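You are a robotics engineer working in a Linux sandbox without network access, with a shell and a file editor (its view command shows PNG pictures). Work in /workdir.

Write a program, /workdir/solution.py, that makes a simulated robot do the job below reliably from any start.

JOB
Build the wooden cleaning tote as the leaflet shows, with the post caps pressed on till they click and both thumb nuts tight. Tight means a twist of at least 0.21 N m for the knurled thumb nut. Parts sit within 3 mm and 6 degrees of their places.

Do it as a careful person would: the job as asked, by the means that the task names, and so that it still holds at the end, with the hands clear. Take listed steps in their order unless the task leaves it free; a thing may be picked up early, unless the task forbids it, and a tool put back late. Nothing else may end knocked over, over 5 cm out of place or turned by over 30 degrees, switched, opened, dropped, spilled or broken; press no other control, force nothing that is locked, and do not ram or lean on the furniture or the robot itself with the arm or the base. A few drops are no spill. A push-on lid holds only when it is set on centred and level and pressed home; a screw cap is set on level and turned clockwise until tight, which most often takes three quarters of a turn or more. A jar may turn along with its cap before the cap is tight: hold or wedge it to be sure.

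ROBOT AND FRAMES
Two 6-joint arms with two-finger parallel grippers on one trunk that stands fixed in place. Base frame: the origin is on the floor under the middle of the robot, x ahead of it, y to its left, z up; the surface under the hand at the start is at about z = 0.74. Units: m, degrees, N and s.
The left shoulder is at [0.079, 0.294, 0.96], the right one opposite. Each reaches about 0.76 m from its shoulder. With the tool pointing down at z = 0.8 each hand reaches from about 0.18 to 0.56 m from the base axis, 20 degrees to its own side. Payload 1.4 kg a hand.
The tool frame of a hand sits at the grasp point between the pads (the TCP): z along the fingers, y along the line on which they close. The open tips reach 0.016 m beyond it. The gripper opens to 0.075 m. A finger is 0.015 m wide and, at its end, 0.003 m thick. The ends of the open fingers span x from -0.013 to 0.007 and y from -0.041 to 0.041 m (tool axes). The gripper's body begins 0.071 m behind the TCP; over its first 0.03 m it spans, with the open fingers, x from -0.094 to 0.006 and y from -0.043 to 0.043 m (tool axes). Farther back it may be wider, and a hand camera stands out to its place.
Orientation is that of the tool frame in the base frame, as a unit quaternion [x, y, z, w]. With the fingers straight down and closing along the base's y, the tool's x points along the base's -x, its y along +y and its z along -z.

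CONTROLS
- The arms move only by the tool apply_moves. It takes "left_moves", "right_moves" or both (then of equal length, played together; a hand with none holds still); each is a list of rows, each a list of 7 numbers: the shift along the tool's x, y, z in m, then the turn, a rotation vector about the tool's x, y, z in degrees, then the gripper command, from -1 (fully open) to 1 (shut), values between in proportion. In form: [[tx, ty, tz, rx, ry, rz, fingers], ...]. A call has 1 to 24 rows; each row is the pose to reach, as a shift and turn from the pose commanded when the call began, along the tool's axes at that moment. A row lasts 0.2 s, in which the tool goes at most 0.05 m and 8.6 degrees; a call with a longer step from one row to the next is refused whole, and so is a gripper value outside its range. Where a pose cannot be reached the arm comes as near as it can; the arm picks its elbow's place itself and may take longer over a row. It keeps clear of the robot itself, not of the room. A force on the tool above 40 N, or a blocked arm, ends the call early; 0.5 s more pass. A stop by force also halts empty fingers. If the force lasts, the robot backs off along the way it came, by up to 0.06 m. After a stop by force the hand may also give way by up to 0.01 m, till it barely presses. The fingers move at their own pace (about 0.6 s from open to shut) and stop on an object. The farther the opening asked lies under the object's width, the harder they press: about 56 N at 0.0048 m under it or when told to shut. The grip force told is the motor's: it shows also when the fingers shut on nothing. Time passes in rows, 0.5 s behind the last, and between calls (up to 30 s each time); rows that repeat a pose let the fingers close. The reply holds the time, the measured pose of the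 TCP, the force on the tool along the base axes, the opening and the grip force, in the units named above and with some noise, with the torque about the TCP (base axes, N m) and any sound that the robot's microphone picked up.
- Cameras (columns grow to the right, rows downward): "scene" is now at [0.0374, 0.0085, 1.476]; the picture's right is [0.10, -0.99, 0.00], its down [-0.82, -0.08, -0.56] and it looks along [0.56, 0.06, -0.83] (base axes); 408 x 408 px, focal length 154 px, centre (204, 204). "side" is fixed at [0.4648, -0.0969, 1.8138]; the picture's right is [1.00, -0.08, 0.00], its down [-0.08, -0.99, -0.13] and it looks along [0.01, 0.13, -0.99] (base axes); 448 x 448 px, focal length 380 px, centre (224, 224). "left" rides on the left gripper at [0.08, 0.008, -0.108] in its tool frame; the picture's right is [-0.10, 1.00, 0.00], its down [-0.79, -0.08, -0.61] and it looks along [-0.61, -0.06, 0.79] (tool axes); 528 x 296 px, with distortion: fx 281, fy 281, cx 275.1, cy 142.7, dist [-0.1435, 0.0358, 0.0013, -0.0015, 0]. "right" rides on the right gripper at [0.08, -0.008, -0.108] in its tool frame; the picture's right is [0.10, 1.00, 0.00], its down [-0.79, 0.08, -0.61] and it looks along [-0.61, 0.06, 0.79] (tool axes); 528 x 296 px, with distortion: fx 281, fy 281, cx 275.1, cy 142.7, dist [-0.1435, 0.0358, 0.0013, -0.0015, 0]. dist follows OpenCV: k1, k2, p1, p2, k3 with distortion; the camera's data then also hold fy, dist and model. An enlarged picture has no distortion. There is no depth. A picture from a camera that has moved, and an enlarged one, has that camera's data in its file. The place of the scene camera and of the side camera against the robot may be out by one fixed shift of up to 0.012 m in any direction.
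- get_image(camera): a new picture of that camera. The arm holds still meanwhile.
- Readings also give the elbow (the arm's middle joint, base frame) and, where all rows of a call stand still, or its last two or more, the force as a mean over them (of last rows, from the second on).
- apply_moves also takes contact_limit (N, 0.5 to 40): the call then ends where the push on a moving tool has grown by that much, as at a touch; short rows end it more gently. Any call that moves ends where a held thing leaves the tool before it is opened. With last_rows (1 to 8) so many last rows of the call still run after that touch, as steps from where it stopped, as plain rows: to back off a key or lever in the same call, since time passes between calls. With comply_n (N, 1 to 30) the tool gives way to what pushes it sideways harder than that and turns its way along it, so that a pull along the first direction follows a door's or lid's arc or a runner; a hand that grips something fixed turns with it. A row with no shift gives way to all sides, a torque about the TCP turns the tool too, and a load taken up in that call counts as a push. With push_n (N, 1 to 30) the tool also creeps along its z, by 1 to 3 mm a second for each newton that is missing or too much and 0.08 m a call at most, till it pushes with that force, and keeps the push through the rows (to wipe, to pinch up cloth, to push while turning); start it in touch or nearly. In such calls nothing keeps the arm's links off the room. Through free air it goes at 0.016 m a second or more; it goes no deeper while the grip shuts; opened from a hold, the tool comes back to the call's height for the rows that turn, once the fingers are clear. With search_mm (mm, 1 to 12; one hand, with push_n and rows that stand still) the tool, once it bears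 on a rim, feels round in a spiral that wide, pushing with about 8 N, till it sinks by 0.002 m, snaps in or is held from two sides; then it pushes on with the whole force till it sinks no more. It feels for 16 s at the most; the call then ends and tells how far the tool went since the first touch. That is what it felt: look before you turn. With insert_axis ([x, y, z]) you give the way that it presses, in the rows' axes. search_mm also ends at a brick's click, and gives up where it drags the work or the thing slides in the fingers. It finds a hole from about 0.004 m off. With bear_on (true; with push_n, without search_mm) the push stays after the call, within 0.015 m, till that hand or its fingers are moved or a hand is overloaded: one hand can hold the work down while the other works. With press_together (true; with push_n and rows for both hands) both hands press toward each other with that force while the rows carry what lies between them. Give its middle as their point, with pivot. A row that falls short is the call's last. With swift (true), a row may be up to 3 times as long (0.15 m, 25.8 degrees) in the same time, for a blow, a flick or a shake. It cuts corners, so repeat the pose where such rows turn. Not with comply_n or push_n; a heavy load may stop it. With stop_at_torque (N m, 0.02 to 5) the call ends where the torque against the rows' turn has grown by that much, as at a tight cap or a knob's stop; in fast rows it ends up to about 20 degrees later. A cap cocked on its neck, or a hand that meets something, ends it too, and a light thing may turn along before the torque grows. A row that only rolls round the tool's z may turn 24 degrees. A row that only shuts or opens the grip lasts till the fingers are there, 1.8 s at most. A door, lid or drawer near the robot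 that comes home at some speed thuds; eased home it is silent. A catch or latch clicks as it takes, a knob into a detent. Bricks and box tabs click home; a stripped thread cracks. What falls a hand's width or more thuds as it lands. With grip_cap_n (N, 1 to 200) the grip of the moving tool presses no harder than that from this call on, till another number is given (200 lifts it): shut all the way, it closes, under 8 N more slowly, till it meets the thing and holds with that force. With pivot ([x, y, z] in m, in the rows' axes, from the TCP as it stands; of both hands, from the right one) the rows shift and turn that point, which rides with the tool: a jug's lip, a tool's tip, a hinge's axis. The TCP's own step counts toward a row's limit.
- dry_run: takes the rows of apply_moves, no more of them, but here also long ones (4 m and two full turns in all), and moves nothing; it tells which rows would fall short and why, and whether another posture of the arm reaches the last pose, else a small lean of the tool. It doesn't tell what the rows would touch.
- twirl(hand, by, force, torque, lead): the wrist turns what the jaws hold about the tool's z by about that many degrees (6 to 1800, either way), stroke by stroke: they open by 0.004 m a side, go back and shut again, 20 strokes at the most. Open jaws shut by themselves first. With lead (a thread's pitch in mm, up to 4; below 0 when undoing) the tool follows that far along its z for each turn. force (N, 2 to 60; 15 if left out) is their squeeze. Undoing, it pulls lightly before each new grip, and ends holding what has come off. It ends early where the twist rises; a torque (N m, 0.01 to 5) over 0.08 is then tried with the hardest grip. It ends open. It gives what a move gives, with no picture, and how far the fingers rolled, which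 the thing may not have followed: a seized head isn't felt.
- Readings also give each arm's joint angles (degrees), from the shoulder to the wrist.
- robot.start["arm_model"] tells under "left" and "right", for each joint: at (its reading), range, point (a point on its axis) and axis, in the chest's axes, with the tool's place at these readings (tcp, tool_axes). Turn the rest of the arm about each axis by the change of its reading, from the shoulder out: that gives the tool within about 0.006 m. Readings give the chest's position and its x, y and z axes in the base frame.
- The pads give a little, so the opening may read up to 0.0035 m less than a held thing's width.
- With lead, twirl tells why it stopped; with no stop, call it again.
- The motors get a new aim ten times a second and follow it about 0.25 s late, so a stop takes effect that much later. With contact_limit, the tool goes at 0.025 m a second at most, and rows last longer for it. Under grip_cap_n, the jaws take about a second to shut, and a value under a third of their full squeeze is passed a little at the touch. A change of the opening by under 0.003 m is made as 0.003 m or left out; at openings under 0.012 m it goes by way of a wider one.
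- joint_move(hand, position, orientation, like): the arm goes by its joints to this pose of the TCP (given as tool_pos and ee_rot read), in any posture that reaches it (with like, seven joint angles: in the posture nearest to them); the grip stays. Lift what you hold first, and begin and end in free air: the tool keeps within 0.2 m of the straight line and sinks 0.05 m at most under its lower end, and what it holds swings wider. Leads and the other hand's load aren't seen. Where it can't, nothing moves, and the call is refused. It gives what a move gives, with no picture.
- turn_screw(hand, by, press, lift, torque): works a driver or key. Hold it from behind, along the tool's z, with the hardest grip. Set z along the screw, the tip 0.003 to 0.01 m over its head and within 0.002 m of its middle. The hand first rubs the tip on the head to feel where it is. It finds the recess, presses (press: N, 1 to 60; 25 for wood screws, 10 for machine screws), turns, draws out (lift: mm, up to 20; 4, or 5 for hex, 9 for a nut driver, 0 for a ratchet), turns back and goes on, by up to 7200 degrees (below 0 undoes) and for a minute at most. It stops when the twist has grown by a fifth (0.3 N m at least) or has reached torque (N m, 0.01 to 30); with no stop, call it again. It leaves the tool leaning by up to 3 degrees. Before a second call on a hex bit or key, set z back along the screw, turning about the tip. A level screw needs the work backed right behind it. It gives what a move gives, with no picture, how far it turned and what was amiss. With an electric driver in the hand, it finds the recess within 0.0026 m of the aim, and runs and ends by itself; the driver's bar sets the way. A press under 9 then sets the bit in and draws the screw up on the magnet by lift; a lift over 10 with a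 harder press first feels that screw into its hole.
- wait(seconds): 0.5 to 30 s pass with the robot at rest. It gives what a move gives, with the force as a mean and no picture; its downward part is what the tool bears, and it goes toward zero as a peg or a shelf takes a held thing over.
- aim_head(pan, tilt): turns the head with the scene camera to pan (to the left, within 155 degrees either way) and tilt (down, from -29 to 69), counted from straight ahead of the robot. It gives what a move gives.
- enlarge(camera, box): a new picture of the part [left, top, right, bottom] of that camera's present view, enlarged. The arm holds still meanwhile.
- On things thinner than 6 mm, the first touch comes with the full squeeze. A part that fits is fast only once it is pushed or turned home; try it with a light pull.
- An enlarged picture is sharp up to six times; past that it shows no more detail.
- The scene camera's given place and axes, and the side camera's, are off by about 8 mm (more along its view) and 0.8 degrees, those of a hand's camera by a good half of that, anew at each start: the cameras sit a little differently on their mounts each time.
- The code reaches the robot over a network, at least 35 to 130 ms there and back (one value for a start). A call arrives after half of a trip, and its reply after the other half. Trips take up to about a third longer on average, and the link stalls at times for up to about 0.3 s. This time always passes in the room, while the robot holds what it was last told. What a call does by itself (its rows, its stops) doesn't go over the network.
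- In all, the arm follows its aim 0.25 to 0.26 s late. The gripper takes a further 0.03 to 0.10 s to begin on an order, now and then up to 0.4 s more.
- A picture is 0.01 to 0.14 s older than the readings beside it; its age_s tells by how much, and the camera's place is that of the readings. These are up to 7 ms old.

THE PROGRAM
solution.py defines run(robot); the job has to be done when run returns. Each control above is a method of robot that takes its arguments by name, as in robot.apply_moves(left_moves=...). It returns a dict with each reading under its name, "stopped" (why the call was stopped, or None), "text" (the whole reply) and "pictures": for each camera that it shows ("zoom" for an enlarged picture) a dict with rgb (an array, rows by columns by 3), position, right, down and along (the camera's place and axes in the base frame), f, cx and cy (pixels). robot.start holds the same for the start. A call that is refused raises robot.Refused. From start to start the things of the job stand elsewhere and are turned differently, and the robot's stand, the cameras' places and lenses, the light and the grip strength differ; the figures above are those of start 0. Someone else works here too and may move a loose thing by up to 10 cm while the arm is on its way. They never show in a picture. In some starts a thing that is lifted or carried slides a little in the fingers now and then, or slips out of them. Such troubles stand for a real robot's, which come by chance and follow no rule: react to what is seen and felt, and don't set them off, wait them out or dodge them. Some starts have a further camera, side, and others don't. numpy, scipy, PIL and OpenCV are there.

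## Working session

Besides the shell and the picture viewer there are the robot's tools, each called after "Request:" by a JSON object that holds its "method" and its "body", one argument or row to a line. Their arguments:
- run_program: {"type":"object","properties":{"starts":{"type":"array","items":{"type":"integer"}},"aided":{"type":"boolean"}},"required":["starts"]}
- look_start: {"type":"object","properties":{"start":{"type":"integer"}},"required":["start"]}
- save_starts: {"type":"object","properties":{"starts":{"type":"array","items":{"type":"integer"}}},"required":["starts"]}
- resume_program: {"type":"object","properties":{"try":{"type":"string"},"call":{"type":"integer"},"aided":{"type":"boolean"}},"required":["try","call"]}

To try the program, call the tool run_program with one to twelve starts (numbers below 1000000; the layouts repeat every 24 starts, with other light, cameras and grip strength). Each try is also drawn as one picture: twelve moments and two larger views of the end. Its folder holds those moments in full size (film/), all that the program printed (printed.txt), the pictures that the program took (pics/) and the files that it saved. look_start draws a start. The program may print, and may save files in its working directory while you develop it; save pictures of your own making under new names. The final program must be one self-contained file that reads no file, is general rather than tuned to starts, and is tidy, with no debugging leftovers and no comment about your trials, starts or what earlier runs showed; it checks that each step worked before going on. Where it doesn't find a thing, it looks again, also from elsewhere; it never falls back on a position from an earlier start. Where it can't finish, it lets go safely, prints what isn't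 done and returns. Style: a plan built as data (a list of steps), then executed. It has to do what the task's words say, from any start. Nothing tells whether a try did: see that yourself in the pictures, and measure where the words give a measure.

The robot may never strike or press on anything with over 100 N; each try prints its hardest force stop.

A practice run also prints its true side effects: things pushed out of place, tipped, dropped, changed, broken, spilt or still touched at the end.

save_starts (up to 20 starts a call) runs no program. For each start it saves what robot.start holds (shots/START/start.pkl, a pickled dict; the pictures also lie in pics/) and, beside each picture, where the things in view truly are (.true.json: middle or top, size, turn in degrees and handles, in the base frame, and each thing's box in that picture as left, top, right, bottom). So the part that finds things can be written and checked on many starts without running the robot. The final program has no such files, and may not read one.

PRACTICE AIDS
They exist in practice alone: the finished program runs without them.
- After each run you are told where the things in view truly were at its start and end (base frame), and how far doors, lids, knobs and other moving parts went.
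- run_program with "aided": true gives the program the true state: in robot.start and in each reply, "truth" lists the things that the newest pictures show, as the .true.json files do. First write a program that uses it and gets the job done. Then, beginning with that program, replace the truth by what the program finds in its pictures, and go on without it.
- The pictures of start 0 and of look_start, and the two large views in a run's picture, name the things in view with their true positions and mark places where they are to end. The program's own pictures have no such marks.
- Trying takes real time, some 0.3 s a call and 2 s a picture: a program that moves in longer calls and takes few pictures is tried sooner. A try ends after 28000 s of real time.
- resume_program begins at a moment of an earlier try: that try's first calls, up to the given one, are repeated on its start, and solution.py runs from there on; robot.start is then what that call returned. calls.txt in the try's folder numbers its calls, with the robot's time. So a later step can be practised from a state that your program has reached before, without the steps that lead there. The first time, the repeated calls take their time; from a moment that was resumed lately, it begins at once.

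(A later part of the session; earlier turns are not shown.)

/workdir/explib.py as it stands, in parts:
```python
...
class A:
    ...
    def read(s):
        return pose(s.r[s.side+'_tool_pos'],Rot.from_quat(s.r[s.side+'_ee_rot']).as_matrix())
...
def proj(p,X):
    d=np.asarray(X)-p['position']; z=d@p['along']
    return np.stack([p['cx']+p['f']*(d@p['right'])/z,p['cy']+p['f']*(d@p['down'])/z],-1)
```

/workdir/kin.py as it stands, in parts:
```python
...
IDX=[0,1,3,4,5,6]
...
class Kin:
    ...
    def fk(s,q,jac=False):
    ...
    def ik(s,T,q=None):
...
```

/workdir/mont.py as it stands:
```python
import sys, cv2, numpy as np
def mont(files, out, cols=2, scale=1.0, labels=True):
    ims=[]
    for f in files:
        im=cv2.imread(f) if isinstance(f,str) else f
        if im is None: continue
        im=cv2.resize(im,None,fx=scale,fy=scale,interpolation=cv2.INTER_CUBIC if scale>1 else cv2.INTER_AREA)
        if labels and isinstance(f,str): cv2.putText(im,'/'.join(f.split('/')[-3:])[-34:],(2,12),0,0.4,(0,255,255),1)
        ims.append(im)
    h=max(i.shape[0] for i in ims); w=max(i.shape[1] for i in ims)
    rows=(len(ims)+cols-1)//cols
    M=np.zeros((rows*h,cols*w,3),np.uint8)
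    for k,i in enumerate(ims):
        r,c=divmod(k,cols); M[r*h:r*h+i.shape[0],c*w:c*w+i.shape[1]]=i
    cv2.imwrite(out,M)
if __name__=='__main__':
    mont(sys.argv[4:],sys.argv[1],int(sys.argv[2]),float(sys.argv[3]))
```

View /workdir/tmp/a.png

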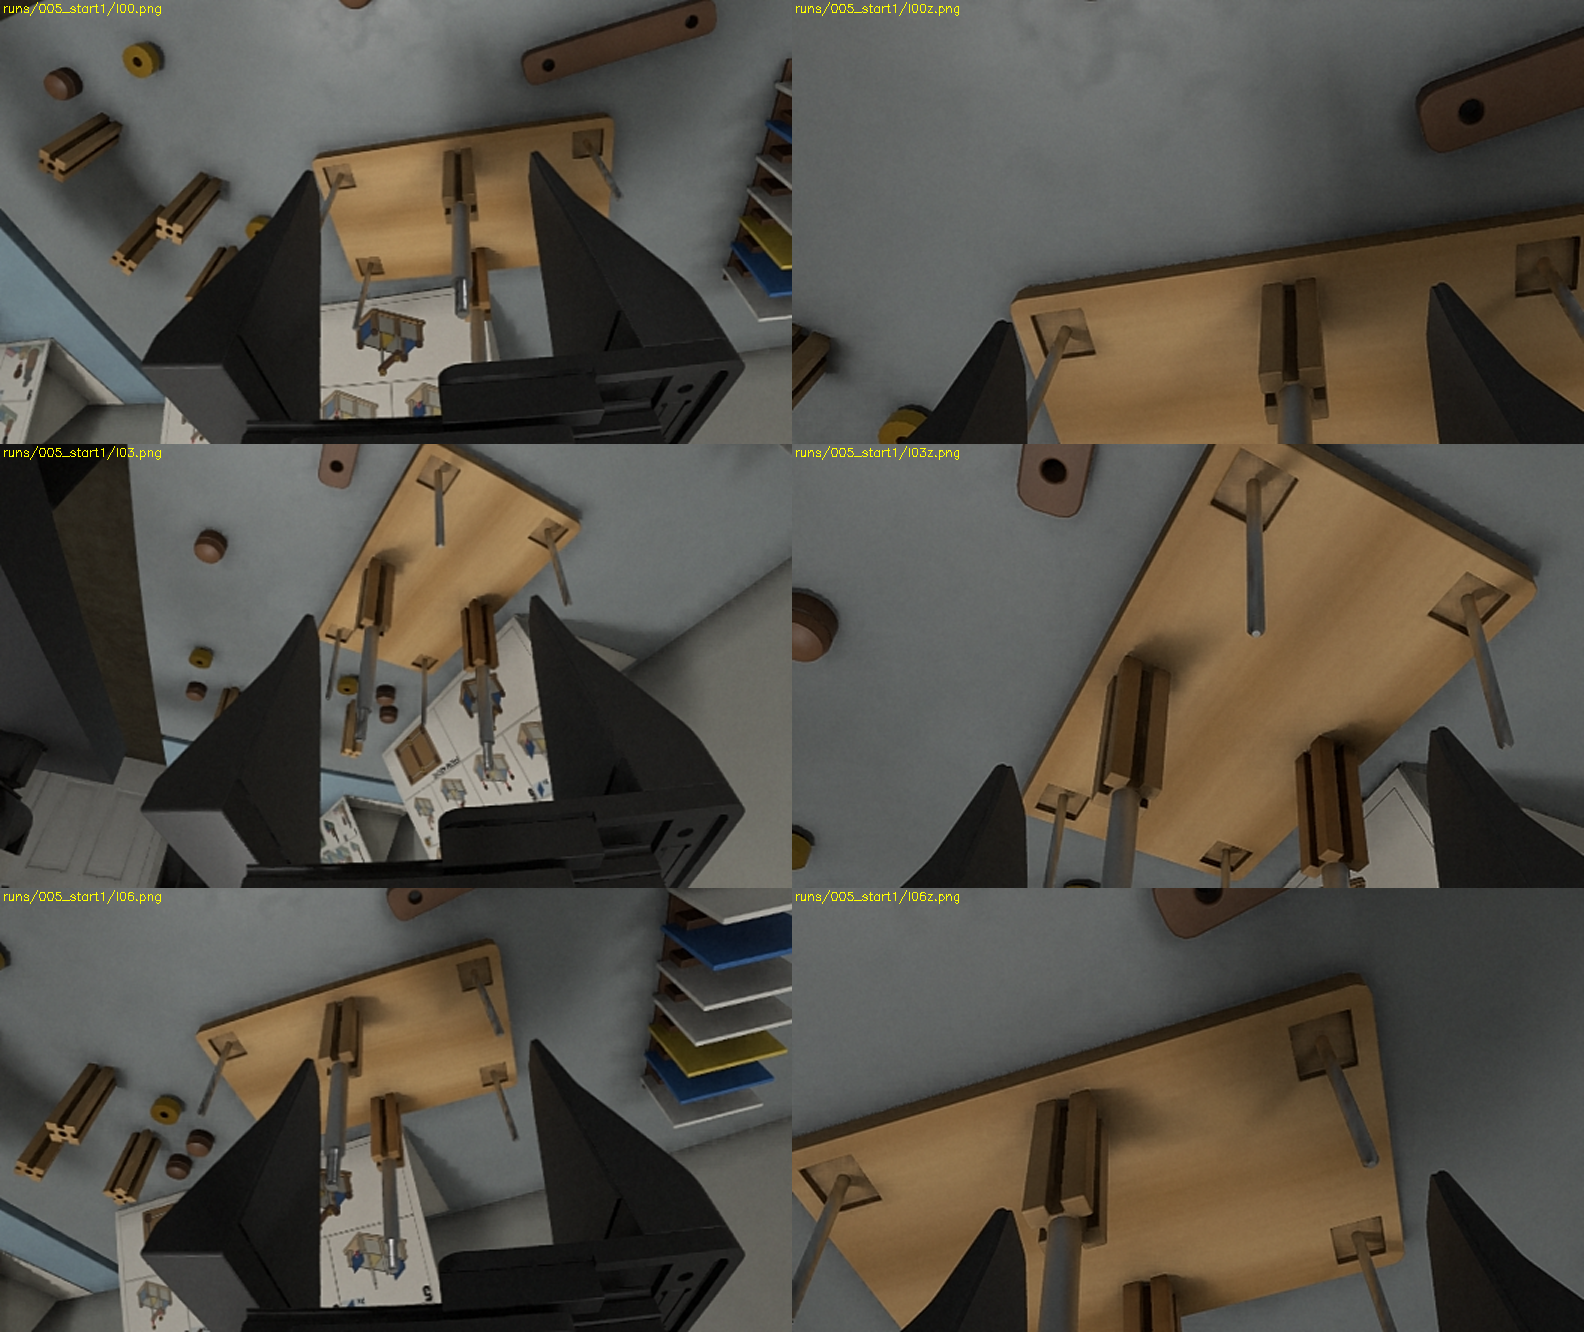

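```bash
cd /workdir; cat > v0.py <<'EOF'
import numpy as np, cv2
from scipy.spatial.transform import Rotation as Rot
def pose(p=(0,0,0),R=None):
    T=np.eye(4);T[:3,3]=p
    if R is not None:T[:3,:3]=R
    return T
def inv(T):
    return pose(-T[:3,:3].T@T[:3,3],T[:3,:3].T)
def app(T,X): return X@T[:3,:3].T+T[:3,3]
def rotv(v): return Rot.from_rotvec(v).as_matrix()
def ortho(R):
    u,_,v=np.linalg.svd(R);return u@v
class Pic:
    def __init__(s,p):
        s.rgb=p['rgb'];s.h,s.w=s.rgb.shape[:2]
        s.f=p['f'];s.c=np.array([p['cx'],p['cy']])-0.5
        s.dist=np.array(p['dist']) if 'dist' in p else None
        s.T=pose(p['position'],ortho(np.array([p['right'],p['down'],p['along']]).T))
        x=cv2.GaussianBlur(s.rgb.astype(np.float32),(0,0),0.7)
        s.feat=np.log(x+25)
    def proj(s,X):
        z=np.maximum(X[...,2],1e-3)
        x=X[...,0]/z;y=X[...,1]/z
        if s.dist is not None:
            k1,k2,p1,p2,_=s.dist;r=np.minimum(x*x+y*y,4);g=1+k1*r+k2*r*r
            x,y=x*g+2*p1*x*y+p2*(r+2*x*x),y*g+p1*(r+2*y*y)+2*p2*x*y
        return np.stack([x,y],-1)*s.f+s.c
class Shape:
    def __init__(s): s.lines=[];s.arcs=[];s.boxes=[];s.tubes=[]
    def loop(s,pts,z):
        for a,b in zip(pts,np.roll(pts,-1,0)): s.lines.append(((*a,z),(*b,z)))
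    def prism(s,pts,z0,z1):
        s.loop(pts,z0);s.loop(pts,z1)
        for a in pts:s.lines.append(((*a,z0),(*a,z1)))
    def box(s,x0,x1,y0,y1,z0,z1): s.boxes.append(((min(x0,x1),min(y0,y1),z0),(max(x0,x1),max(y0,y1),z1)))
    def tube(s,x,y,r,z0,z1,rings=(0,1)):
        s.tubes.append((x,y,r,z0,z1))
        for k in rings:s.arcs.append((x,y,(z0,z1)[k],r,0,2*np.pi))
    def counts(s,step):
        return [max(1,int(np.linalg.norm(np.subtract(a,b))/step)) for a,b in s.lines],[max(2,int(a[3]*(a[5]-a[4])/step)) for a in s.arcs],[max(1,int((t[4]-t[3])/step)) for t in s.tubes]
    def samples(s,eye,cnt):
        X=[];D=[]
        for (a,b),n in zip(s.lines,cnt[0]):
            a=np.array(a);b=np.array(b);t=(np.arange(n)+.5)/n
            X.append(a+t[:,None]*(b-a));D.append(np.tile((b-a)/np.linalg.norm(b-a),(n,1)))
        for (x,y,z,r,a0,a1),n in zip(s.arcs,cnt[1]):
            t=a0+(a1-a0)*(np.arange(n)+.5)/n
            X.append(np.c_[x+r*np.cos(t),y+r*np.sin(t),np.full(n,z)]);D.append(np.c_[-np.sin(t),np.cos(t),np.zeros(n)])
        for (x,y,r,z0,z1),n in zip(s.tubes,cnt[2]):
            a=np.arctan2(eye[1]-y,eye[0]-x);b=np.arccos(min(1,r/np.hypot(eye[1]-y,eye[0]-x)))
            z=z0+(z1-z0)*(np.arange(n)+.5)/n
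            for t in(a-b,a+b):
                X.append(np.c_[np.full(n,x+r*np.cos(t)),np.full(n,y+r*np.sin(t)),z]);D.append(np.tile([0,0,1.],(n,1)))
        return np.vstack(X),np.vstack(D)
    def hides(s,X,eye,shrink=1e-4):
        d=eye-X;d=np.where(np.abs(d)<1e-9,1e-9,d);hid=np.zeros(len(X),bool)
        if s.boxes:
            B=np.array(s.boxes)
            a=(B[None,:,0]+shrink-X[:,None])/d[:,None];b=(B[None,:,1]-shrink-X[:,None])/d[:,None]
            t0=np.minimum(a,b).max(2);t1=np.maximum(a,b).min(2)
            hid|=((t1>np.maximum(t0,0))&(t0<1)).any(1)
        for x,y,r,z0,z1 in s.tubes:
            o=X[:,:2]-(x,y);A=(d[:,:2]**2).sum(1);Bq=(o*d[:,:2]).sum(1);C=(o*o).sum(1)-(r-shrink)**2
            q=Bq*Bq-A*C;sq=np.sqrt(np.maximum(q,0))
            a=(z0+shrink-X[:,2])/d[:,2];b=(z1-shrink-X[:,2])/d[:,2]
            t0=np.maximum((-Bq-sq)/A,np.minimum(a,b));t1=np.minimum((-Bq+sq)/A,np.maximum(a,b))
            hid|=(q>0)&(t1>np.maximum(t0,0))&(t0<1)
        return hid
def addpost(S,x,y,z0,z1,h,g,c):
    q=np.array([(h,g),(h,h),(g,h),(g,c),(-g,c)]);q=np.array([(c,g),(h,g),(h,h),(g,h),(g,c)])
    pts=[]
    for k in range(4):
        pts+=list(q);q=q@np.array([[0,1],[-1,0]])
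    pts=np.array(pts)
    S.loop(pts+(x,y),z0);S.loop(pts+(x,y),z1)
    for a in pts:
        if np.abs(a).max()>h-1e-6:S.lines.append(((*(a+(x,y)),z0),(*(a+(x,y)),z1)))
    S.box(x-c,x+c,y-c,y+c,z0,z1)
    for i in(-1,1):
        for j in(-1,1):S.box(x+i*g,x+i*h,y+j*g,y+j*h,z0,z1)
P0=dict(L=.132,W=.077,T=.012,cr=.008,sx=.11,sy=.055,sh=.013,sd=.004,rr=.003,rt=.080,h=.012,g=.003,c=.007,pt=.088,pr=.006,plt=.165,sr=.004,st=.189,my=.055)
def base(P):
    globals().update({'_'+k:v for k,v in P.items()})
    S=Shape()
    for z in(0,_T):
        for i in(-1,1):
            S.lines.append(((-_L+_cr,i*_W,z),(_L-_cr,i*_W,z)));S.lines.append(((i*_L,-_W+_cr,z),(i*_L,_W-_cr,z)))
        for k,(i,j) in enumerate(((1,1),(-1,1),(-1,-1),(1,-1))):
            S.arcs.append((i*(_L-_cr),j*(_W-_cr),z,_cr,k*np.pi/2,(k+1)*np.pi/2))
    S.box(-_L+_cr,_L-_cr,-_W,_W,0,_T-_sd);S.box(-_L,_L,-_W+_cr,_W-_cr,0,_T-_sd)
    S.box(-_sx+_sh,_sx-_sh,-_W,_W,0,_T);S.box(-_L,_L,-_sy+_sh,_sy-_sh,0,_T)
    for i in(-1,1):
        S.box(i*(_sx+_sh),i*_L,-_W+_cr,_W-_cr,0,_T);S.box(-_L+_cr,_L-_cr,i*(_sy+_sh),i*_W,0,_T)
        for j in(-1,1):
            q=np.array([(1,1),(-1,1),(-1,-1),(1,-1)])*_sh+(i*_sx,j*_sy)
            S.loop(q,_T);S.loop(q,_T-_sd)
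            S.tube(i*_sx,j*_sy,_rr,_T-_sd,_rt,(1,))
        addpost(S,0,i*_my,_T,_pt,_h,_g,_c)
        S.tube(0,i*_my,_pr,_pt,_plt);S.tube(0,i*_my,_sr,_plt,_st,(1,))
    return S
def visible(pic,S,T,cnt,mask=None):
    eye=inv(T)[:3,3];X,D=S.samples(eye,cnt)
    Xc=app(T,X);u=pic.proj(Xc)
    ok=(Xc[:,2]>0.02)&(u[:,0]>2)&(u[:,1]>2)&(u[:,0]<pic.w-3)&(u[:,1]<pic.h-3)
    ok[ok]=~S.hides(X[ok],eye)
    if mask is not None: ok[ok]=~mask[u[ok,1].round().astype(int),u[ok,0].round().astype(int)]
    t=pic.proj(app(T,X+1e-4*D))-u;l=np.linalg.norm(t,axis=1)+1e-12;t/=l[:,None]
    return X,u,np.c_[-t[:,1],t[:,0]],ok
def edges(pic,u,n,R):
    k=np.arange(-R-1,R+1.01,0.5,dtype=np.float32);t=np.c_[n[:,1],-n[:,0]]
    acc=0
    for o in(-1.2,0,1.2):
        m=(u+o*t)[:,None]+k[None,:,None]*n[:,None]
        acc=acc+cv2.remap(pic.feat,m[...,0].astype(np.float32),m[...,1].astype(np.float32),cv2.INTER_LINEAR,borderMode=cv2.BORDER_REPLICATE)
    g=np.linalg.norm(acc[:,2:]-acc[:,:-2],axis=2)/3
    a,b,c=g[:,:-2],g[:,1:-1],g[:,2:]
    peak=(b>a)&(b>=c)
    off=k[2:-2][None]+0.25*(a-c)/np.minimum(a-2*b+c,-1e-9)*peak
    return off,np.where(peak,b,0)
def match(pic,u,n,sig):
    off,g=edges(pic,u,n,int(np.ceil(2.5*sig)))
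    q=g*g/(g*g+0.05**2)
    sc=q*np.exp(-.5*(off/sig)**2);j=sc.argmax(1);i=np.arange(len(u))
    return off[i,j],q[i,j]
def step(T,d,c):
    R=rotv(d[3:]);return pose(R@(T[:3,3]-c)+c+d[:3],R@T[:3,:3])
def jac(pic,T,X,n,c):
    u=pic.proj(app(T,X))
    return np.stack([((pic.proj(app(step(T,e*1e-6,c),X))-u)*n).sum(1)/1e-6 for e in np.eye(6)],1)
def fit(pic,S,T,mask=None,sigs=(4,3,2,2,1.5,1.5,1,1,1),px=3):
    cnt=S.counts(px*np.linalg.norm(T[:3,3])/pic.f)
    for sig in sigs:
        X,u,n,ok=visible(pic,S,T,cnt,mask);X,u,n=X[ok],u[ok],n[ok]
        r,q=match(pic,u,n,sig);c=app(T,X).mean(0);J=jac(pic,T,X,n,c);d=np.zeros(6)
        for _ in range(4):
            w=q/(1+((r-J@d)/(sig*.5))**2)**2
            H=J.T@(J*w[:,None]);d=np.linalg.solve(H+np.diag([1e4]*3+[1e2]*3),J.T@(w*r))
        T=step(T,d,c)
    return T,(q*np.exp(-.5*(r/0.7)**2)).mean()
def coarse(pic,S,T,mask,rng=40):
    gx=cv2.Sobel(pic.feat,-1,1,0)/8;gy=cv2.Sobel(pic.feat,-1,0,1)/8
    G=[]
    for k in range(8):
        a=k*np.pi/8;g=np.linalg.norm(gx*np.cos(a)+gy*np.sin(a),axis=2);h=np.linalg.norm(-gx*np.sin(a)+gy*np.cos(a),axis=2)
        g=np.maximum(g-1.5*h,0);g=g*g/(g*g+.04**2)
        if mask is not None:g[mask]=.15
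        G.append(cv2.copyMakeBorder(cv2.GaussianBlur(g,(0,0),1.0),2*rng,2*rng,2*rng,2*rng,cv2.BORDER_CONSTANT,value=.15))
    G=np.array(G);cnt=S.counts(6*np.linalg.norm(T[:3,3])/pic.f);res=[]
    sh=np.arange(-rng,rng+1,2)
    for roll in np.radians([-4,-2,0,2,4]):
      for sc in(.97,1,1.03):
        T1=step(T,np.r_[T[:3,3]*(sc-1),T[:3,3]/np.linalg.norm(T[:3,3])*roll],T[:3,3])
        X,u,n,ok=visible(pic,S,T1,cnt);u=u[ok].round().astype(int)+2*rng;k=np.round(np.arctan2(n[ok,1],n[ok,0])/(np.pi/8)).astype(int)%8
        sco=G[k[:,None,None],u[:,1,None,None]+sh[None,:,None],u[:,0,None,None]+sh[None,None,:]].mean(0)
        j,i=np.unravel_index(sco.argmax(),sco.shape)
        res.append((sco.max(),step(T1,np.r_[0,0,0,-sh[j]/pic.f,sh[i]/pic.f,0],np.zeros(3))))
    return max(res,key=lambda r:r[0])
def draw(pic,S,T,scale=2,im=None,mask=None,col=(0,255,0)):
    if im is None: im=cv2.resize(pic.rgb[:,:,::-1],None,fx=scale,fy=scale,interpolation=cv2.INTER_CUBIC)
    X,u,n,ok=visible(pic,S,T,S.counts(2.5*np.linalg.norm(T[:3,3])/pic.f),mask)
    for p in ((u[ok]+.5)*scale).astype(int): im[p[1],p[0]]=col
    return im
EOF
cat > a1.py <<'EOF'
from v0 import *
import pickle
from mont import mont
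np.set_printoptions(precision=4,suppress=True,linewidth=200)
LOG=pickle.load(open('runs/005_start1/log.pkl','rb'))
S=base(P0)
B=pose([.486,.09,.74],rotv([0,0,np.radians(86)]))
ims=[];out=[]
full=[Pic(e['pic']) for e in LOG if e['name'][0]=='l' and e['name'][-1]!='z']
med=np.percentile(np.array([p.rgb.max(2) for p in full]),85,axis=0)
m0=cv2.dilate(cv2.morphologyEx((med<85).astype(np.uint8),cv2.MORPH_CLOSE,np.ones((9,9))),np.ones((7,7)))
cv2.fillPoly(m0,[np.array([[90,240],[160,240],[215,296],[140,296]])],1)
for e in LOG:
    if e['name'][0]!='l' and not e['name'].startswith('s_base'):continue
    pic=Pic(e['pic']);mask=None
    if e['name'][0]=='l':
        v,u=np.mgrid[:pic.h,:pic.w]
        if pic.dist is None:
            uu=full[0].proj(np.stack([(u-pic.c[0])/pic.f,(v-pic.c[1])/pic.f,np.ones_like(u)],-1)).astype(np.float32)
            mask=cv2.remap(m0,uu[...,0],uu[...,1],0)>0
        else: mask=m0>0
    if e['name'][-1]=='z': T=Tl
    elif e['name'] in('s_base_l','s_base_r','s_base_m'): T=Tl
    else:
        sc,T=coarse(pic,S,inv(pic.T)@B,mask)
    T,q=fit(pic,S,T,mask);Tl=T
    E=inv(pic.T)@B@inv(T)
    print(e['name'],round(sc,2),round(q,2),E[:3,3]*1000,Rot.from_matrix(E[:3,:3]).as_rotvec(degrees=True))
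    out.append((e,T,mask))
    ims.append(draw(pic,S,T,mask=mask))
pickle.dump(out,open('tmp/fits.pkl','wb'))
mont([ims[i] for i in (0,1,4,9)],'tmp/a.png',2)
EOF
time python3 a1.py
```

```text
s_base 0.49 0.8 [-9.9711  0.8133 10.317 ] [-0.8413 -0.263   0.4592]
s_base_l 0.49 0.74 [-9.4078  5.9255 13.606 ] [-0.4888 -0.3335  0.5793]
s_base_r 0.49 0.68 [-10.6737   3.5311  11.4752] [-0.6616 -0.2069  0.4303]
s_base_m 0.49 0.66 [-10.5822  -1.3926   8.8384] [-0.9979 -0.2115  0.4333]
l00 0.47 0.8 [-7.53   -2.15   -0.5682] [-0.5609  0.4035 -5.4733]
l00z 0.47 0.77 [-7.0795 -1.4284 -0.3408] [-0.3593  0.3321 -5.4906]
l01 0.44 0.77 [-7.653  -2.319  -1.9551] [ 0.1638  0.2178 -5.5652]
l02 0.41 0.76 [-8.1722 -2.1992 -0.5777] [-0.1339  0.3255 -5.5682]
l03 0.57 0.78 [-13.3007  -5.571   -1.1461] [-2.8514  2.482  -3.1595]
l03z 0.57 0.8 [-13.4843  -5.4884  -1.2963] [-2.8825  2.5081 -3.1693]
l04 0.45 0.74 [-7.7424 -0.582  -3.8759] [ 0.0355  0.4035 -5.4224]
l05 0.55 0.77 [-11.5473  -4.6613  -1.6208] [-2.239   1.4464 -4.4348]
l06 0.46 0.77 [-8.1593 -3.072  -1.313 ] [-0.6484  0.4626 -5.5609]
l06z 0.46 0.8 [-8.6283 -4.0443 -1.2783] [-0.7848  0.5296 -5.5932]
l07 0.48 0.78 [-8.1636  0.8627 -4.4564] [ 1.4122  0.7222 -5.4441]
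l08 0.48 0.76 [-11.3733  -2.2102  -3.4254] [-1.008   0.6676 -5.0064]
l09 0.43 0.74 [-8.897  -2.6349 -1.5112] [-0.3437  0.4075 -5.579 ]
l09z 0.43 0.78 [-9.5458 -3.963  -1.4007] [-0.6762  0.3912 -5.2909]
l10 0.5 0.76 [-9.549  -0.0806 -5.1119] [-0.5922  0.4368 -5.0246]
l11 0.51 0.74 [-5.9453  4.1487 -5.6654] [ 2.5268  1.2476 -4.947 ]
l12 0.58 0.77 [-10.325   -2.6225  -3.1247] [-2.1782  1.2371 -4.2423]
l12z 0.58 0.76 [-10.3431  -3.4889  -2.7392] [-2.2974  1.1676 -4.2185]
l13 0.46 0.77 [-2.6732  3.8439 -3.0004] [ 0.5775  0.0939 -5.2759]
l14 0.49 0.74 [-7.441   2.288  -5.4124] [ 2.3548  1.0294 -5.0777]
l15 0.44 0.73 [-10.3374  -3.908   -1.9979] [-0.6715  0.5092 -5.2842]
l15z 0.44 0.78 [-10.6927  -4.0255  -2.0048] [-0.693   0.553  -5.3145]
l16 0.45 0.74 [-6.0631 -1.3789 -0.9715] [-0.5803  0.0931 -5.1538]
l17 0.48 0.77 [-14.5013  -7.0426   0.982 ] [-2.9683  2.3251 -3.7271]
l18 0.48 0.8 [-3.7597  2.2818 -3.0606] [ 0.923   0.1975 -5.2312]
l18z 0.48 0.77 [-5.0937  2.3133 -2.7351] [ 0.9009  0.4215 -5.3246]
l19 0.47 0.77 [-9.2778 -2.9078 -1.6522] [-0.9061  0.2965 -5.318 ]
l20 0.44 0.75 [-8.8488 -2.9283 -2.6649] [-0.4793  0.4712 -5.4758]
l21 0.48 0.76 [-4.6797  1.1187 -3.0498] [ 0.7244  0.3934 -5.2606]
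l21z 0.48 0.74 [-5.0746  0.0393 -2.7576] [ 0.5714  0.4454 -5.3506]
l22 0.52 0.75 [-11.2509  -2.8965  -2.7685] [-2.2509  1.4578 -4.1338]
l23 0.51 0.78 [-8.9296 -3.4673 -3.043 ] [-1.856   1.191  -4.6424]
l24 0.45 0.81 [-5.6074  2.1467 -3.7349] [ 0.6482  0.4235 -5.2438]
l24z 0.45 0.72 [-5.3018  1.3779 -3.9618] [ 0.6005  0.302  -5.2367]
l25 0.47 0.81 [-7.177   0.5604 -4.1486] [ 0.9273  0.3712 -5.4617]
real	0m15.355s
user	0m14.672s
sys	0m0.726s
```

View /workdir/tmp/a.png

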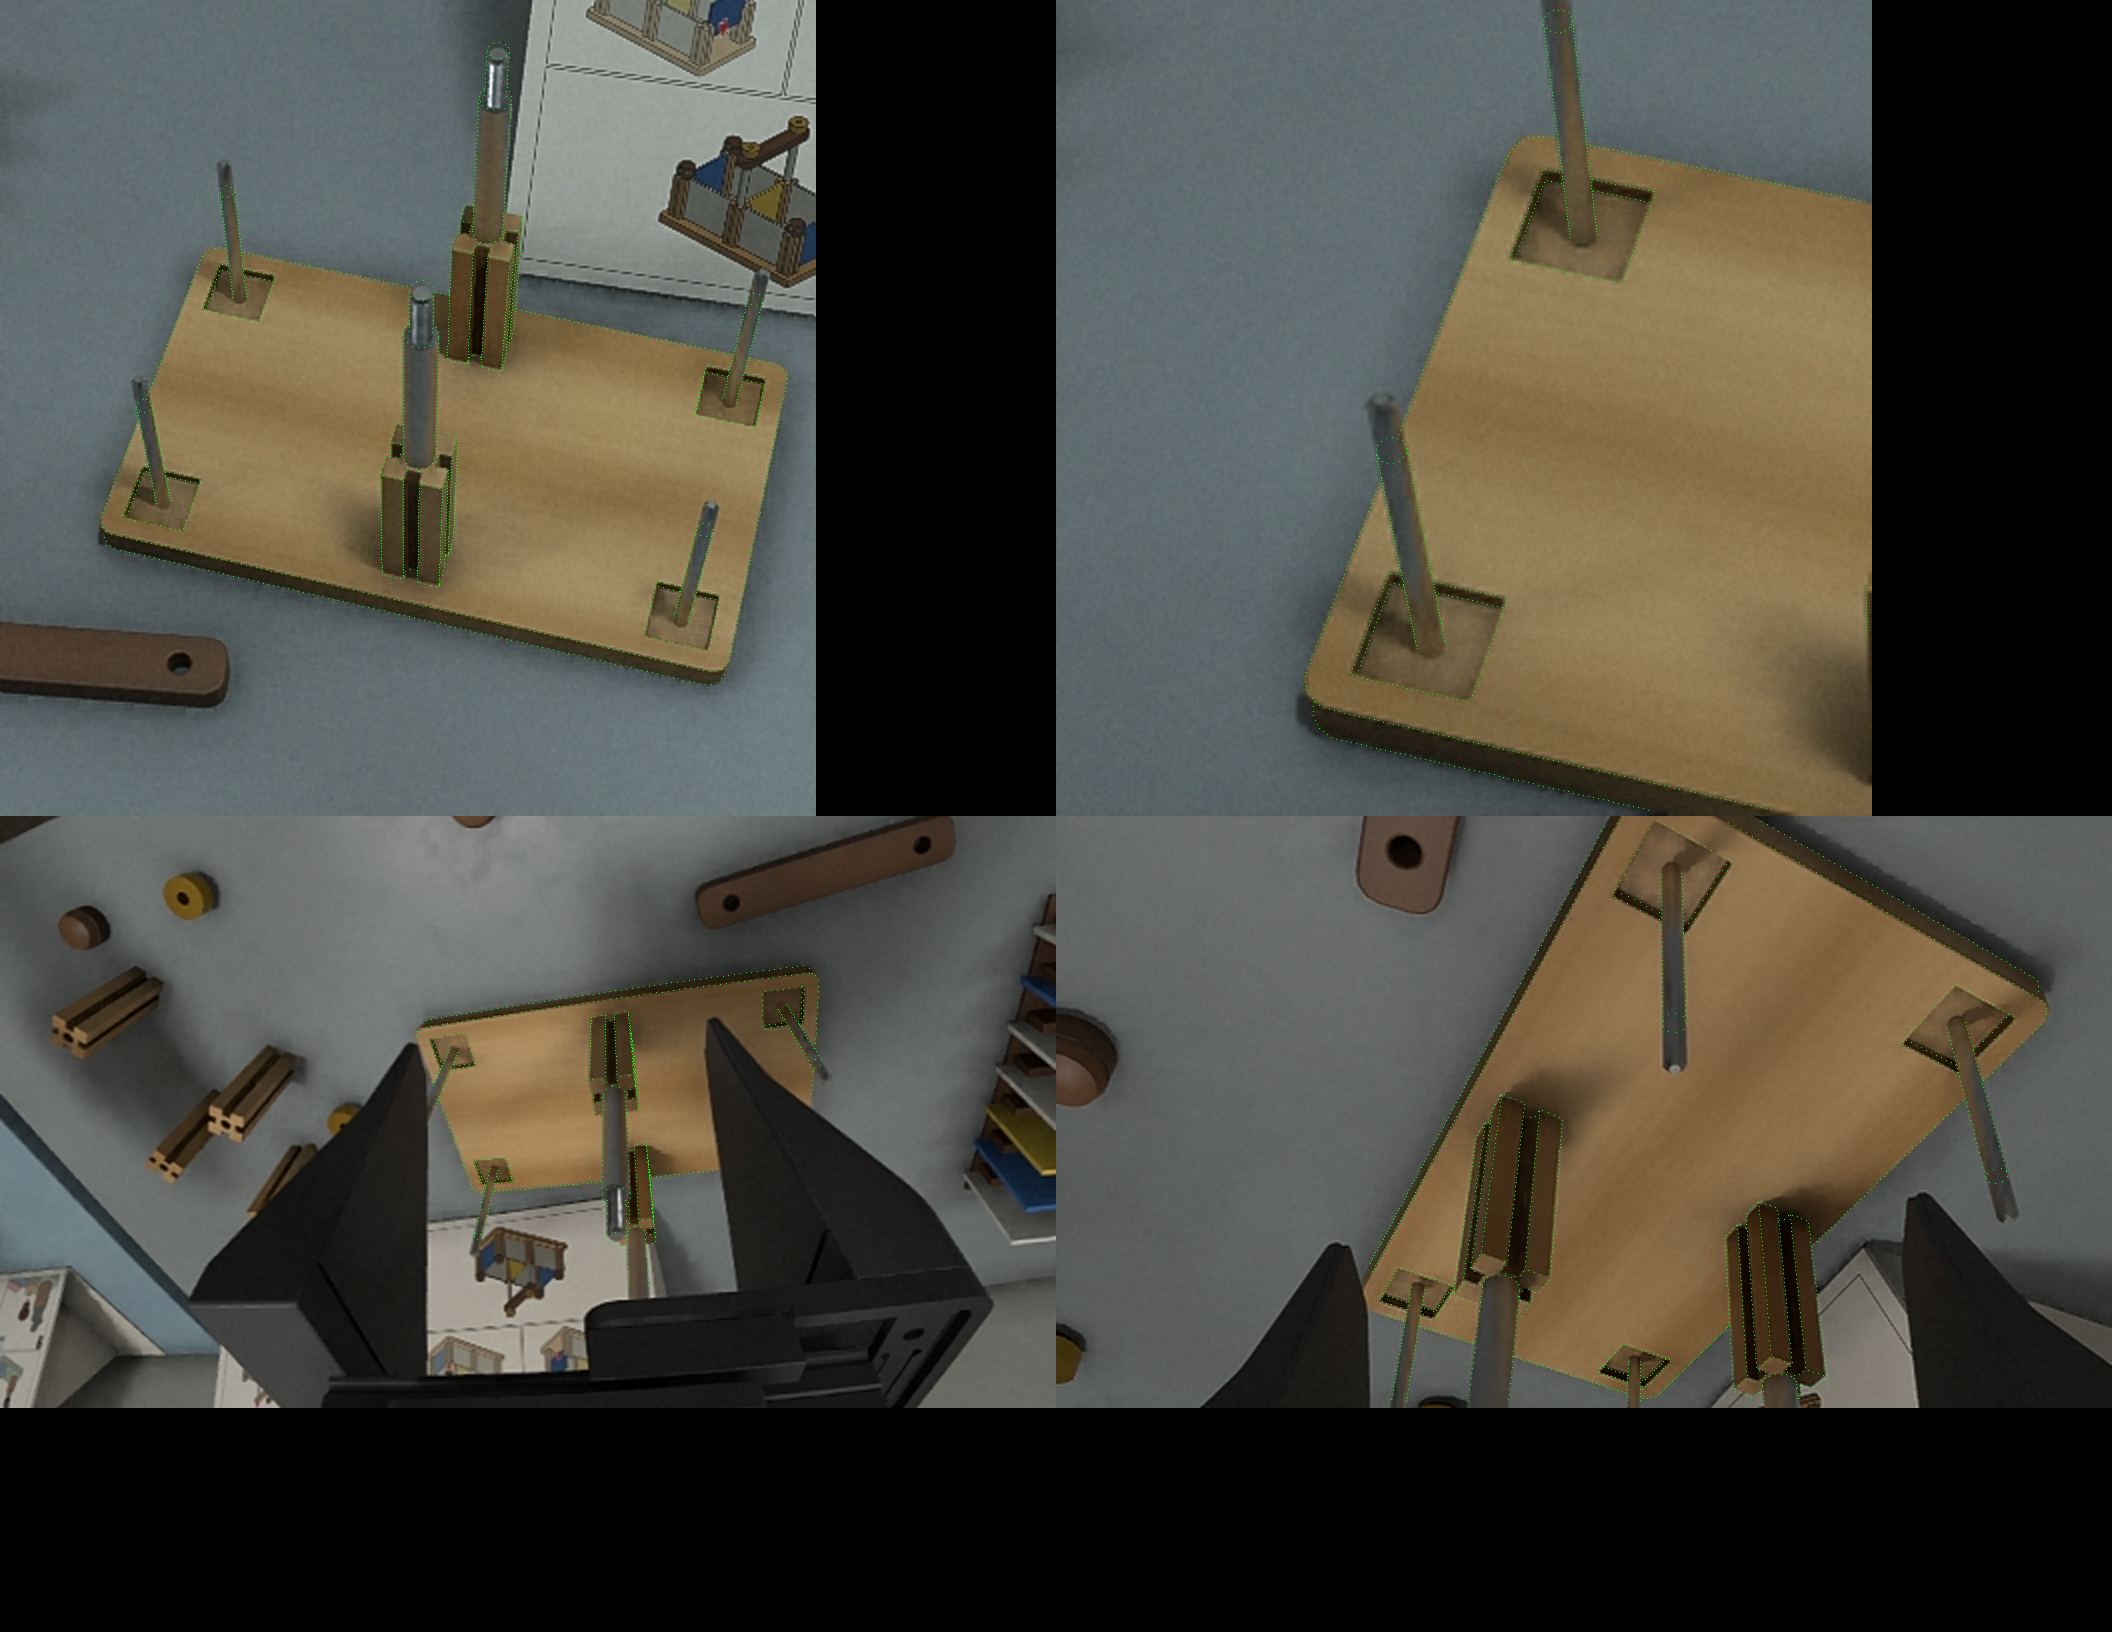

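```bash
cd /workdir; python3 - <<'EOF'
import re
s=open('v0.py').read()
s=s.replace("s.feat=np.log(x+25)","s.feat=np.log(x+25);s.lin=x")
s=s.replace("acc=acc+cv2.remap(pic.feat,","acc=acc+cv2.remap(pic.lin,")
s=s.replace("return off,np.where(peak,b,0)","return off,np.where(peak,b/(acc[:,2:-2].mean(2)/3+25),0)")
s=s.replace("rt=.080","rt=.094")
open('v0.py','w').write(s)
EOF
cat > a2.py <<'EOF'
from v0 import *
import pickle
np.set_printoptions(precision=4,suppress=True,linewidth=200)
def bundle(items,maker,P,free,sigs=(3,2,1.5,1,1,1),verbose=True):
    P=dict(P)
    for sig in sigs:
        S=maker(P);H=np.zeros((len(free),)*2);g=np.zeros(len(free));rs=[]
        Ss=[maker({**P,k:P[k]+1e-6}) for k in free]
        for it in items:
            pic,T,mask=it
            T,q=fit(pic,S,T,mask,sigs=(sig,sig));it[1]=T
            cnt=S.counts(3*np.linalg.norm(T[:3,3])/pic.f)
            X,u,n,ok=visible(pic,S,T,cnt,mask);X,u,n=X[ok],u[ok],n[ok]
            r,q=match(pic,u,n,sig);J=jac(pic,T,X,n,app(T,X).mean(0));eye=inv(T)[:3,3]
            K=np.stack([((pic.proj(app(T,s.samples(eye,cnt)[0][ok]))-u)*n).sum(1)/1e-6 for s in Ss],1)
            w=q/(1+(r/(sig*.7))**2)**2
            A=np.linalg.inv(J.T@(J*w[:,None])+1e-3*np.eye(6));C=J.T@(K*w[:,None])
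            H+=K.T@(K*w[:,None])-C.T@A@C;g+=K.T@(w*r)-C.T@A@(J.T@(w*r));rs.append(np.median(np.abs(r[q>.5])))
        d=np.linalg.solve(H+1e5*np.eye(len(free)),g)
        for k,x in zip(free,d):P[k]+=x
        if verbose:print(sig,round(np.mean(rs),3),{k:round(float(P[k])*1000,2) for k in free})
    return P
if __name__=='__main__':
    out=pickle.load(open('tmp/fits.pkl','rb'))
    items=[[Pic(e['pic']),T,m] for e,T,m in out]
    Z=[i for i in items if i[0].dist is None]
    P=bundle(Z,base,P0,[k for k in P0 if k not in('sx','sy')],sigs=(3,2,2,1.5,1,1,1))
    S=base(P);res=[]
    for (e,_,_),(pic,T,m) in zip(out,items):
        T,q=fit(pic,S,T,m,sigs=(2,1.5,1,1,1,1));res.append((e,T,m))
    pickle.dump(res,open('tmp/fits2.pkl','wb'))
EOF
time python3 a2.py
cat > a3.py <<'EOF'
from v0 import *
from kin import *
from scipy.optimize import least_squares
np.set_printoptions(precision=2,suppress=True,linewidth=200)
st=pickle.load(open('shots/1/start.pkl','rb'));K=Kin(st,'left')
res=[r for r in pickle.load(open('tmp/fits2.pkl','rb')) if r[0]['name'][0]=='l']
for a,b in zip(res,res[1:]):
    if b[0]['name'][-1]=='z':
        E=a[1]@inv(b[1]);print('zoom vs full',E[:3,3]*1000,Rot.from_matrix(E[:3,:3]).as_rotvec(degrees=True),(a[1]-b[1])[:3,3]*1000)
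res=[r for r in res if r[0]['name'][-1]!='z']
def tw(x):return pose(x[:3],rotv(x[3:]))
data=[]
for e,T,m in res:
    q=np.radians(np.array(e['read']['left_joint angles'])[IDX]);R=pose(e['read']['left_tool_pos'],Rot.from_quat(e['read']['left_ee_rot']).as_matrix())
    data.append((q,R,inv(R)@Pic(e['pic']).T,T))
M=data[0][2];print(M*1000);print('fk err',np.abs([(K.fk(q)-R)[:3,3]*1000 for q,R,_,_ in data]).max(0))
def f(x):
    B=pose([.486+x[0],.09+x[1],.74],rotv([0,0,np.radians(86)+x[2]]));r=[]
    for q,R,_,T in data:
        tool=K.fk(q+x[3:9]);meas=B@inv(T)@inv(M@tw(x[9:15]))
        r+=list((meas-tool)[:3,3]*1000)+list(Rot.from_matrix(meas[:3,:3]@tool[:3,:3].T).as_rotvec(degrees=True)*4)
    return np.r_[r,x[:2]/.0004,x[2]/.005,x[9:12]/.003,x[12:15]/.006,x[3:9]/.1]
s=least_squares(f,np.zeros(15));x=s.x
print(x[:2]*1000,np.degrees(x[2]),np.degrees(x[3:9]),x[9:12]*1000,np.degrees(x[12:]))
r=s.fun[:6*len(data)].reshape(-1,6)/[1,1,1,4,4,4];print(r.std(0))
B=pose([.486+x[0],.09+x[1],.74],rotv([0,0,np.radians(86)+x[2]]));qp=data[0][0]
for (q,R,_,T),rr in zip(data,r):
    qt,_=K.ik(B@inv(T)@inv(M@tw(x[9:15])),q);print(np.degrees(q).round(),np.degrees(qt-q),np.sign(q-qp).astype(int),rr);qp=q
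EOF
python3 a3.py
```

```text
3 0.298 {'L': 131.76, 'W': 76.84, 'T': 13.04, 'cr': 7.1, 'sh': 12.93, 'sd': 4.78, 'rr': 2.96, 'rt': 94.93, 'h': 11.84, 'g': 2.98, 'c': 7.05, 'pt': 88.3, 'pr': 6.11, 'plt': 164.72, 'sr': 3.9, 'st': 188.99, 'my': 55.03}
2 0.182 {'L': 131.76, 'W': 76.82, 'T': 13.14, 'cr': 7.03, 'sh': 12.92, 'sd': 4.84, 'rr': 2.95, 'rt': 95.06, 'h': 11.81, 'g': 2.98, 'c': 7.05, 'pt': 88.29, 'pr': 6.12, 'plt': 163.98, 'sr': 3.91, 'st': 189.13, 'my': 55.01}
2 0.181 {'L': 131.76, 'W': 76.82, 'T': 13.16, 'cr': 7.02, 'sh': 12.91, 'sd': 4.85, 'rr': 2.95, 'rt': 95.13, 'h': 11.8, 'g': 2.98, 'c': 7.06, 'pt': 88.29, 'pr': 6.12, 'plt': 163.85, 'sr': 3.92, 'st': 189.33, 'my': 55.0}
1.5 0.178 {'L': 131.76, 'W': 76.82, 'T': 13.12, 'cr': 7.04, 'sh': 12.91, 'sd': 4.83, 'rr': 2.95, 'rt': 95.12, 'h': 11.8, 'g': 2.99, 'c': 7.07, 'pt': 88.24, 'pr': 6.12, 'plt': 163.79, 'sr': 3.97, 'st': 189.4, 'my': 55.0}
1 0.169 {'L': 131.76, 'W': 76.82, 'T': 13.03, 'cr': 7.08, 'sh': 12.91, 'sd': 4.79, 'rr': 2.95, 'rt': 95.03, 'h': 11.79, 'g': 2.99, 'c': 7.08, 'pt': 88.14, 'pr': 6.11, 'plt': 163.69, 'sr': 4.02, 'st': 189.4, 'my': 55.0}
1 0.166 {'L': 131.76, 'W': 76.82, 'T': 13.0, 'cr': 7.09, 'sh': 12.91, 'sd': 4.78, 'rr': 2.95, 'rt': 94.98, 'h': 11.79, 'g': 3.0, 'c': 7.09, 'pt': 88.1, 'pr': 6.11, 'plt': 163.64, 'sr': 4.05, 'st': 189.41, 'my': 55.0}
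1 0.166 {'L': 131.76, 'W': 76.82, 'T': 12.98, 'cr': 7.09, 'sh': 12.91, 'sd': 4.77, 'rr': 2.95, 'rt': 94.95, 'h': 11.79, 'g': 3.0, 'c': 7.09, 'pt': 88.07, 'pr': 6.11, 'plt': 163.62, 'sr': 4.06, 'st': 189.41, 'my': 54.99}
zoom vs full [0.23 0.77 0.07] [ 0.12 -0.03 -0.03] [-0.01 -0.12  0.08]
zoom vs full [-0.21 -0.64  0.08] [-0.08  0.03  0.02] [ 0.03 -0.03  0.18]
zoom vs full [-0.19 -0.53  0.01] [-0.09  0.03 -0.02] [-0.01  0.08  0.1 ]
zoom vs full [-0.25 -0.55  0.25] [-0.07  0.05 -0.03] [ 0.06 -0.06  0.3 ]
zoom vs full [ 0.05 -0.42  0.08] [-0.06 -0.01  0.  ] [-0.02  0.03  0.19]
zoom vs full [-0.41 -0.36  0.04] [-0.06  0.06 -0.01] [-0.01  0.03  0.13]
zoom vs full [-0.68 -0.21  0.25] [-0.03  0.1  -0.01] [-0.02  0.    0.22]
zoom vs full [-0.08 -0.23  0.09] [-0.04  0.02 -0.04] [-0.02  0.02  0.13]
zoom vs full [ 0.26 -0.54  0.09] [-0.08 -0.05  0.02] [-0.06  0.05  0.17]
[[ -97.06 -787.56 -608.55   78.65]
 [ 995.28  -76.51  -59.72    7.32]
 [   0.47 -611.47  791.26 -107.98]
 [   0.      0.      0.   1000.  ]]
fk err [0.56 0.45 0.49]
[ 1.26 -0.58] -0.15503492341735656 [-1.03 -0.87  2.11 -2.38 -3.07  3.28] [-1.2   2.31 -5.  ] [0.07 0.04 0.06]
[0.73 0.77 1.48 0.14 0.17 0.1 ]
[32. 26. 75. 81. 88. 18.] [-0.96 -1.34  3.08 -3.25 -2.81  3.57] [0 0 0 0 0 0] [-0.24  0.27 -1.7   0.05 -0.44  0.22]
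[29. 30. 69. 79. 99. 23.] [-0.97 -1.38  3.21 -3.02 -3.28  3.29] [-1  1 -1 -1  1  1] [-1.98 -0.11 -1.45 -0.21  0.05 -0.06]
[28. 39. 56. 88. 97. 22.] [-0.88 -1.64  4.07 -3.8  -2.96  3.47] [-1  1 -1  1 -1 -1] [-1.4  -0.17 -3.25 -0.01 -0.26  0.05]
[  7.  17.  86.  71.  78. -57.] [-0.94 -1.32  2.44 -2.44 -2.77  3.27] [-1 -1  1 -1 -1 -1] [-1.19  0.47  1.07  0.28 -0.21 -0.06]
[ 31.   8. 100.  58.  95.  21.] [-1.18 -0.82  1.89 -2.15 -3.33  3.17] [ 1 -1  1 -1  1  1] [ 0.12  0.15  0.72 -0.16  0.17 -0.02]
[ 16.  14.  92.  63.  92. -30.] [-0.97 -0.95  2.03 -2.25 -2.99  3.39] [-1  1 -1  1 -1 -1] [-0.26 -0.13  0.82  0.04 -0.04  0.07]
[27. 18. 87. 70. 98.  8.] [-1.13 -0.98  2.34 -2.66 -3.15  3.24] [ 1  1 -1  1  1  1] [ 0.3   0.25 -0.45 -0.14 -0.11  0.05]
[ 40.   2. 108.  58. 106.  43.] [-1.3  -0.88  1.93 -2.29 -3.35  3.1 ] [ 1 -1  1 -1  1  1] [ 0.72  0.27  0.85 -0.23  0.1   0.04]
[ 32.  -7. 119.  49.  99.  -1.] [-0.82 -0.76  1.62 -1.89 -3.    3.36] [-1 -1  1 -1 -1 -1] [-0.14 -0.92  1.66  0.08  0.07 -0.11]
[32. 20. 86. 71. 99. 11.] [-1.11 -1.    2.51 -2.62 -3.13  3.38] [-1  1 -1  1 -1  1] [-0.56  0.59 -1.01 -0.05  0.06  0.18]
[ 28. -18. 128.  47.  94.  11.] [-1.13 -0.84  1.26 -1.53 -3.17  3.05] [-1 -1  1 -1 -1  0] [ 0.5   0.12  3.63  0.02  0.02 -0.15]
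[ 51.   0. 111.  52. 110.  67.] [-1.21 -0.93  2.02 -2.28 -3.37  3.13] [ 1  1 -1  1  1  1] [ 0.12  0.17  0.65 -0.17  0.18 -0.04]
[ 12.   3. 105.  57.  80. -24.] [-1.04 -0.92  1.58 -1.93 -3.    3.24] [-1  1 -1  1 -1 -1] [ 0.62  0.17  2.56  0.06 -0.15 -0.01]
[20. 30. 72. 75. 79. 38.] [-1.28 -0.95  2.54 -2.68 -3.02  3.06] [ 1  1 -1  1 -1  1] [ 0.3   1.94 -1.47  0.06 -0.02  0.04]
[ 51.   7. 102.  62. 109.  60.] [-1.04 -0.84  2.05 -2.33 -3.37  3.26] [ 1 -1  1 -1  1  1] [-0.56 -0.57  0.08 -0.17  0.24 -0.05]
[ 32.  17.  88.  67. 101.   8.] [-0.85 -1.01  2.5  -2.6  -2.96  3.37] [-1  1 -1  1 -1 -1] [-1.06 -0.31 -0.92  0.09 -0.03 -0.07]
[24. 35. 66. 82. 84. 17.] [-0.8  -1.41  3.3  -3.32 -2.91  3.32] [-1  1 -1  1 -1  1] [-1.29 -0.63 -1.82  0.04 -0.33 -0.2 ]
[ 15.  17.  90.  64.  94. -54.] [-0.92 -1.28  2.82 -2.9  -3.14  3.33] [-1 -1  1 -1  1 -1] [-1.12 -0.65 -0.77 -0.13 -0.2  -0.06]
[32. 20. 86. 69. 86. 41.] [-1.28 -0.97  2.58 -2.65 -2.99  3.09] [ 1  1 -1  1 -1  1] [ 0.24  2.02 -1.56  0.13  0.01  0.07]
[25. 17. 88. 72. 94.  4.] [-0.85 -0.94  2.24 -2.42 -3.16  3.45] [-1 -1  1  1  1 -1] [-0.93 -1.07 -0.17 -0.08  0.06 -0.01]
[ 32.  12.  95.  62. 101.   9.] [-1.1  -0.91  2.13 -2.24 -3.28  3.25] [ 1 -1  1 -1  1  1] [-0.71  0.19  0.03 -0.11  0.21 -0.01]
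[33. 24. 81. 67. 92. 36.] [-1.08 -1.08  2.63 -2.75 -2.91  3.21] [ 1  1 -1  1 -1  1] [-0.14  1.11 -1.09  0.11 -0.13  0.02]
[ 16.   4. 106.  53.  87. -33.] [-0.87 -0.87  1.79 -2.   -2.86  3.33] [-1 -1  1 -1 -1 -1] [-0.15 -0.29  1.37  0.19  0.01 -0.05]
[ 16.  17.  89.  65.  85. -18.] [-1.09 -1.    2.13 -2.33 -2.88  3.26] [ 1  1 -1  1 -1  1] [ 0.02  0.97  0.6   0.17 -0.11  0.08]
[ 29.   7. 104.  56.  90.  37.] [-1.27 -0.65  1.64 -1.97 -3.14  3.24] [ 1 -1  1 -1  1  1] [1.11 0.78 0.93 0.02 0.17 0.19]
[ 34.   6. 102.  61. 102.  36.] [-0.99 -0.85  2.   -2.36 -3.31  3.18] [ 1 -1 -1  1  1 -1] [-0.17 -0.96  0.42 -0.21  0.07 -0.19]
real	0m11.863s
user	0m11.838s
sys	0m0.212s
```

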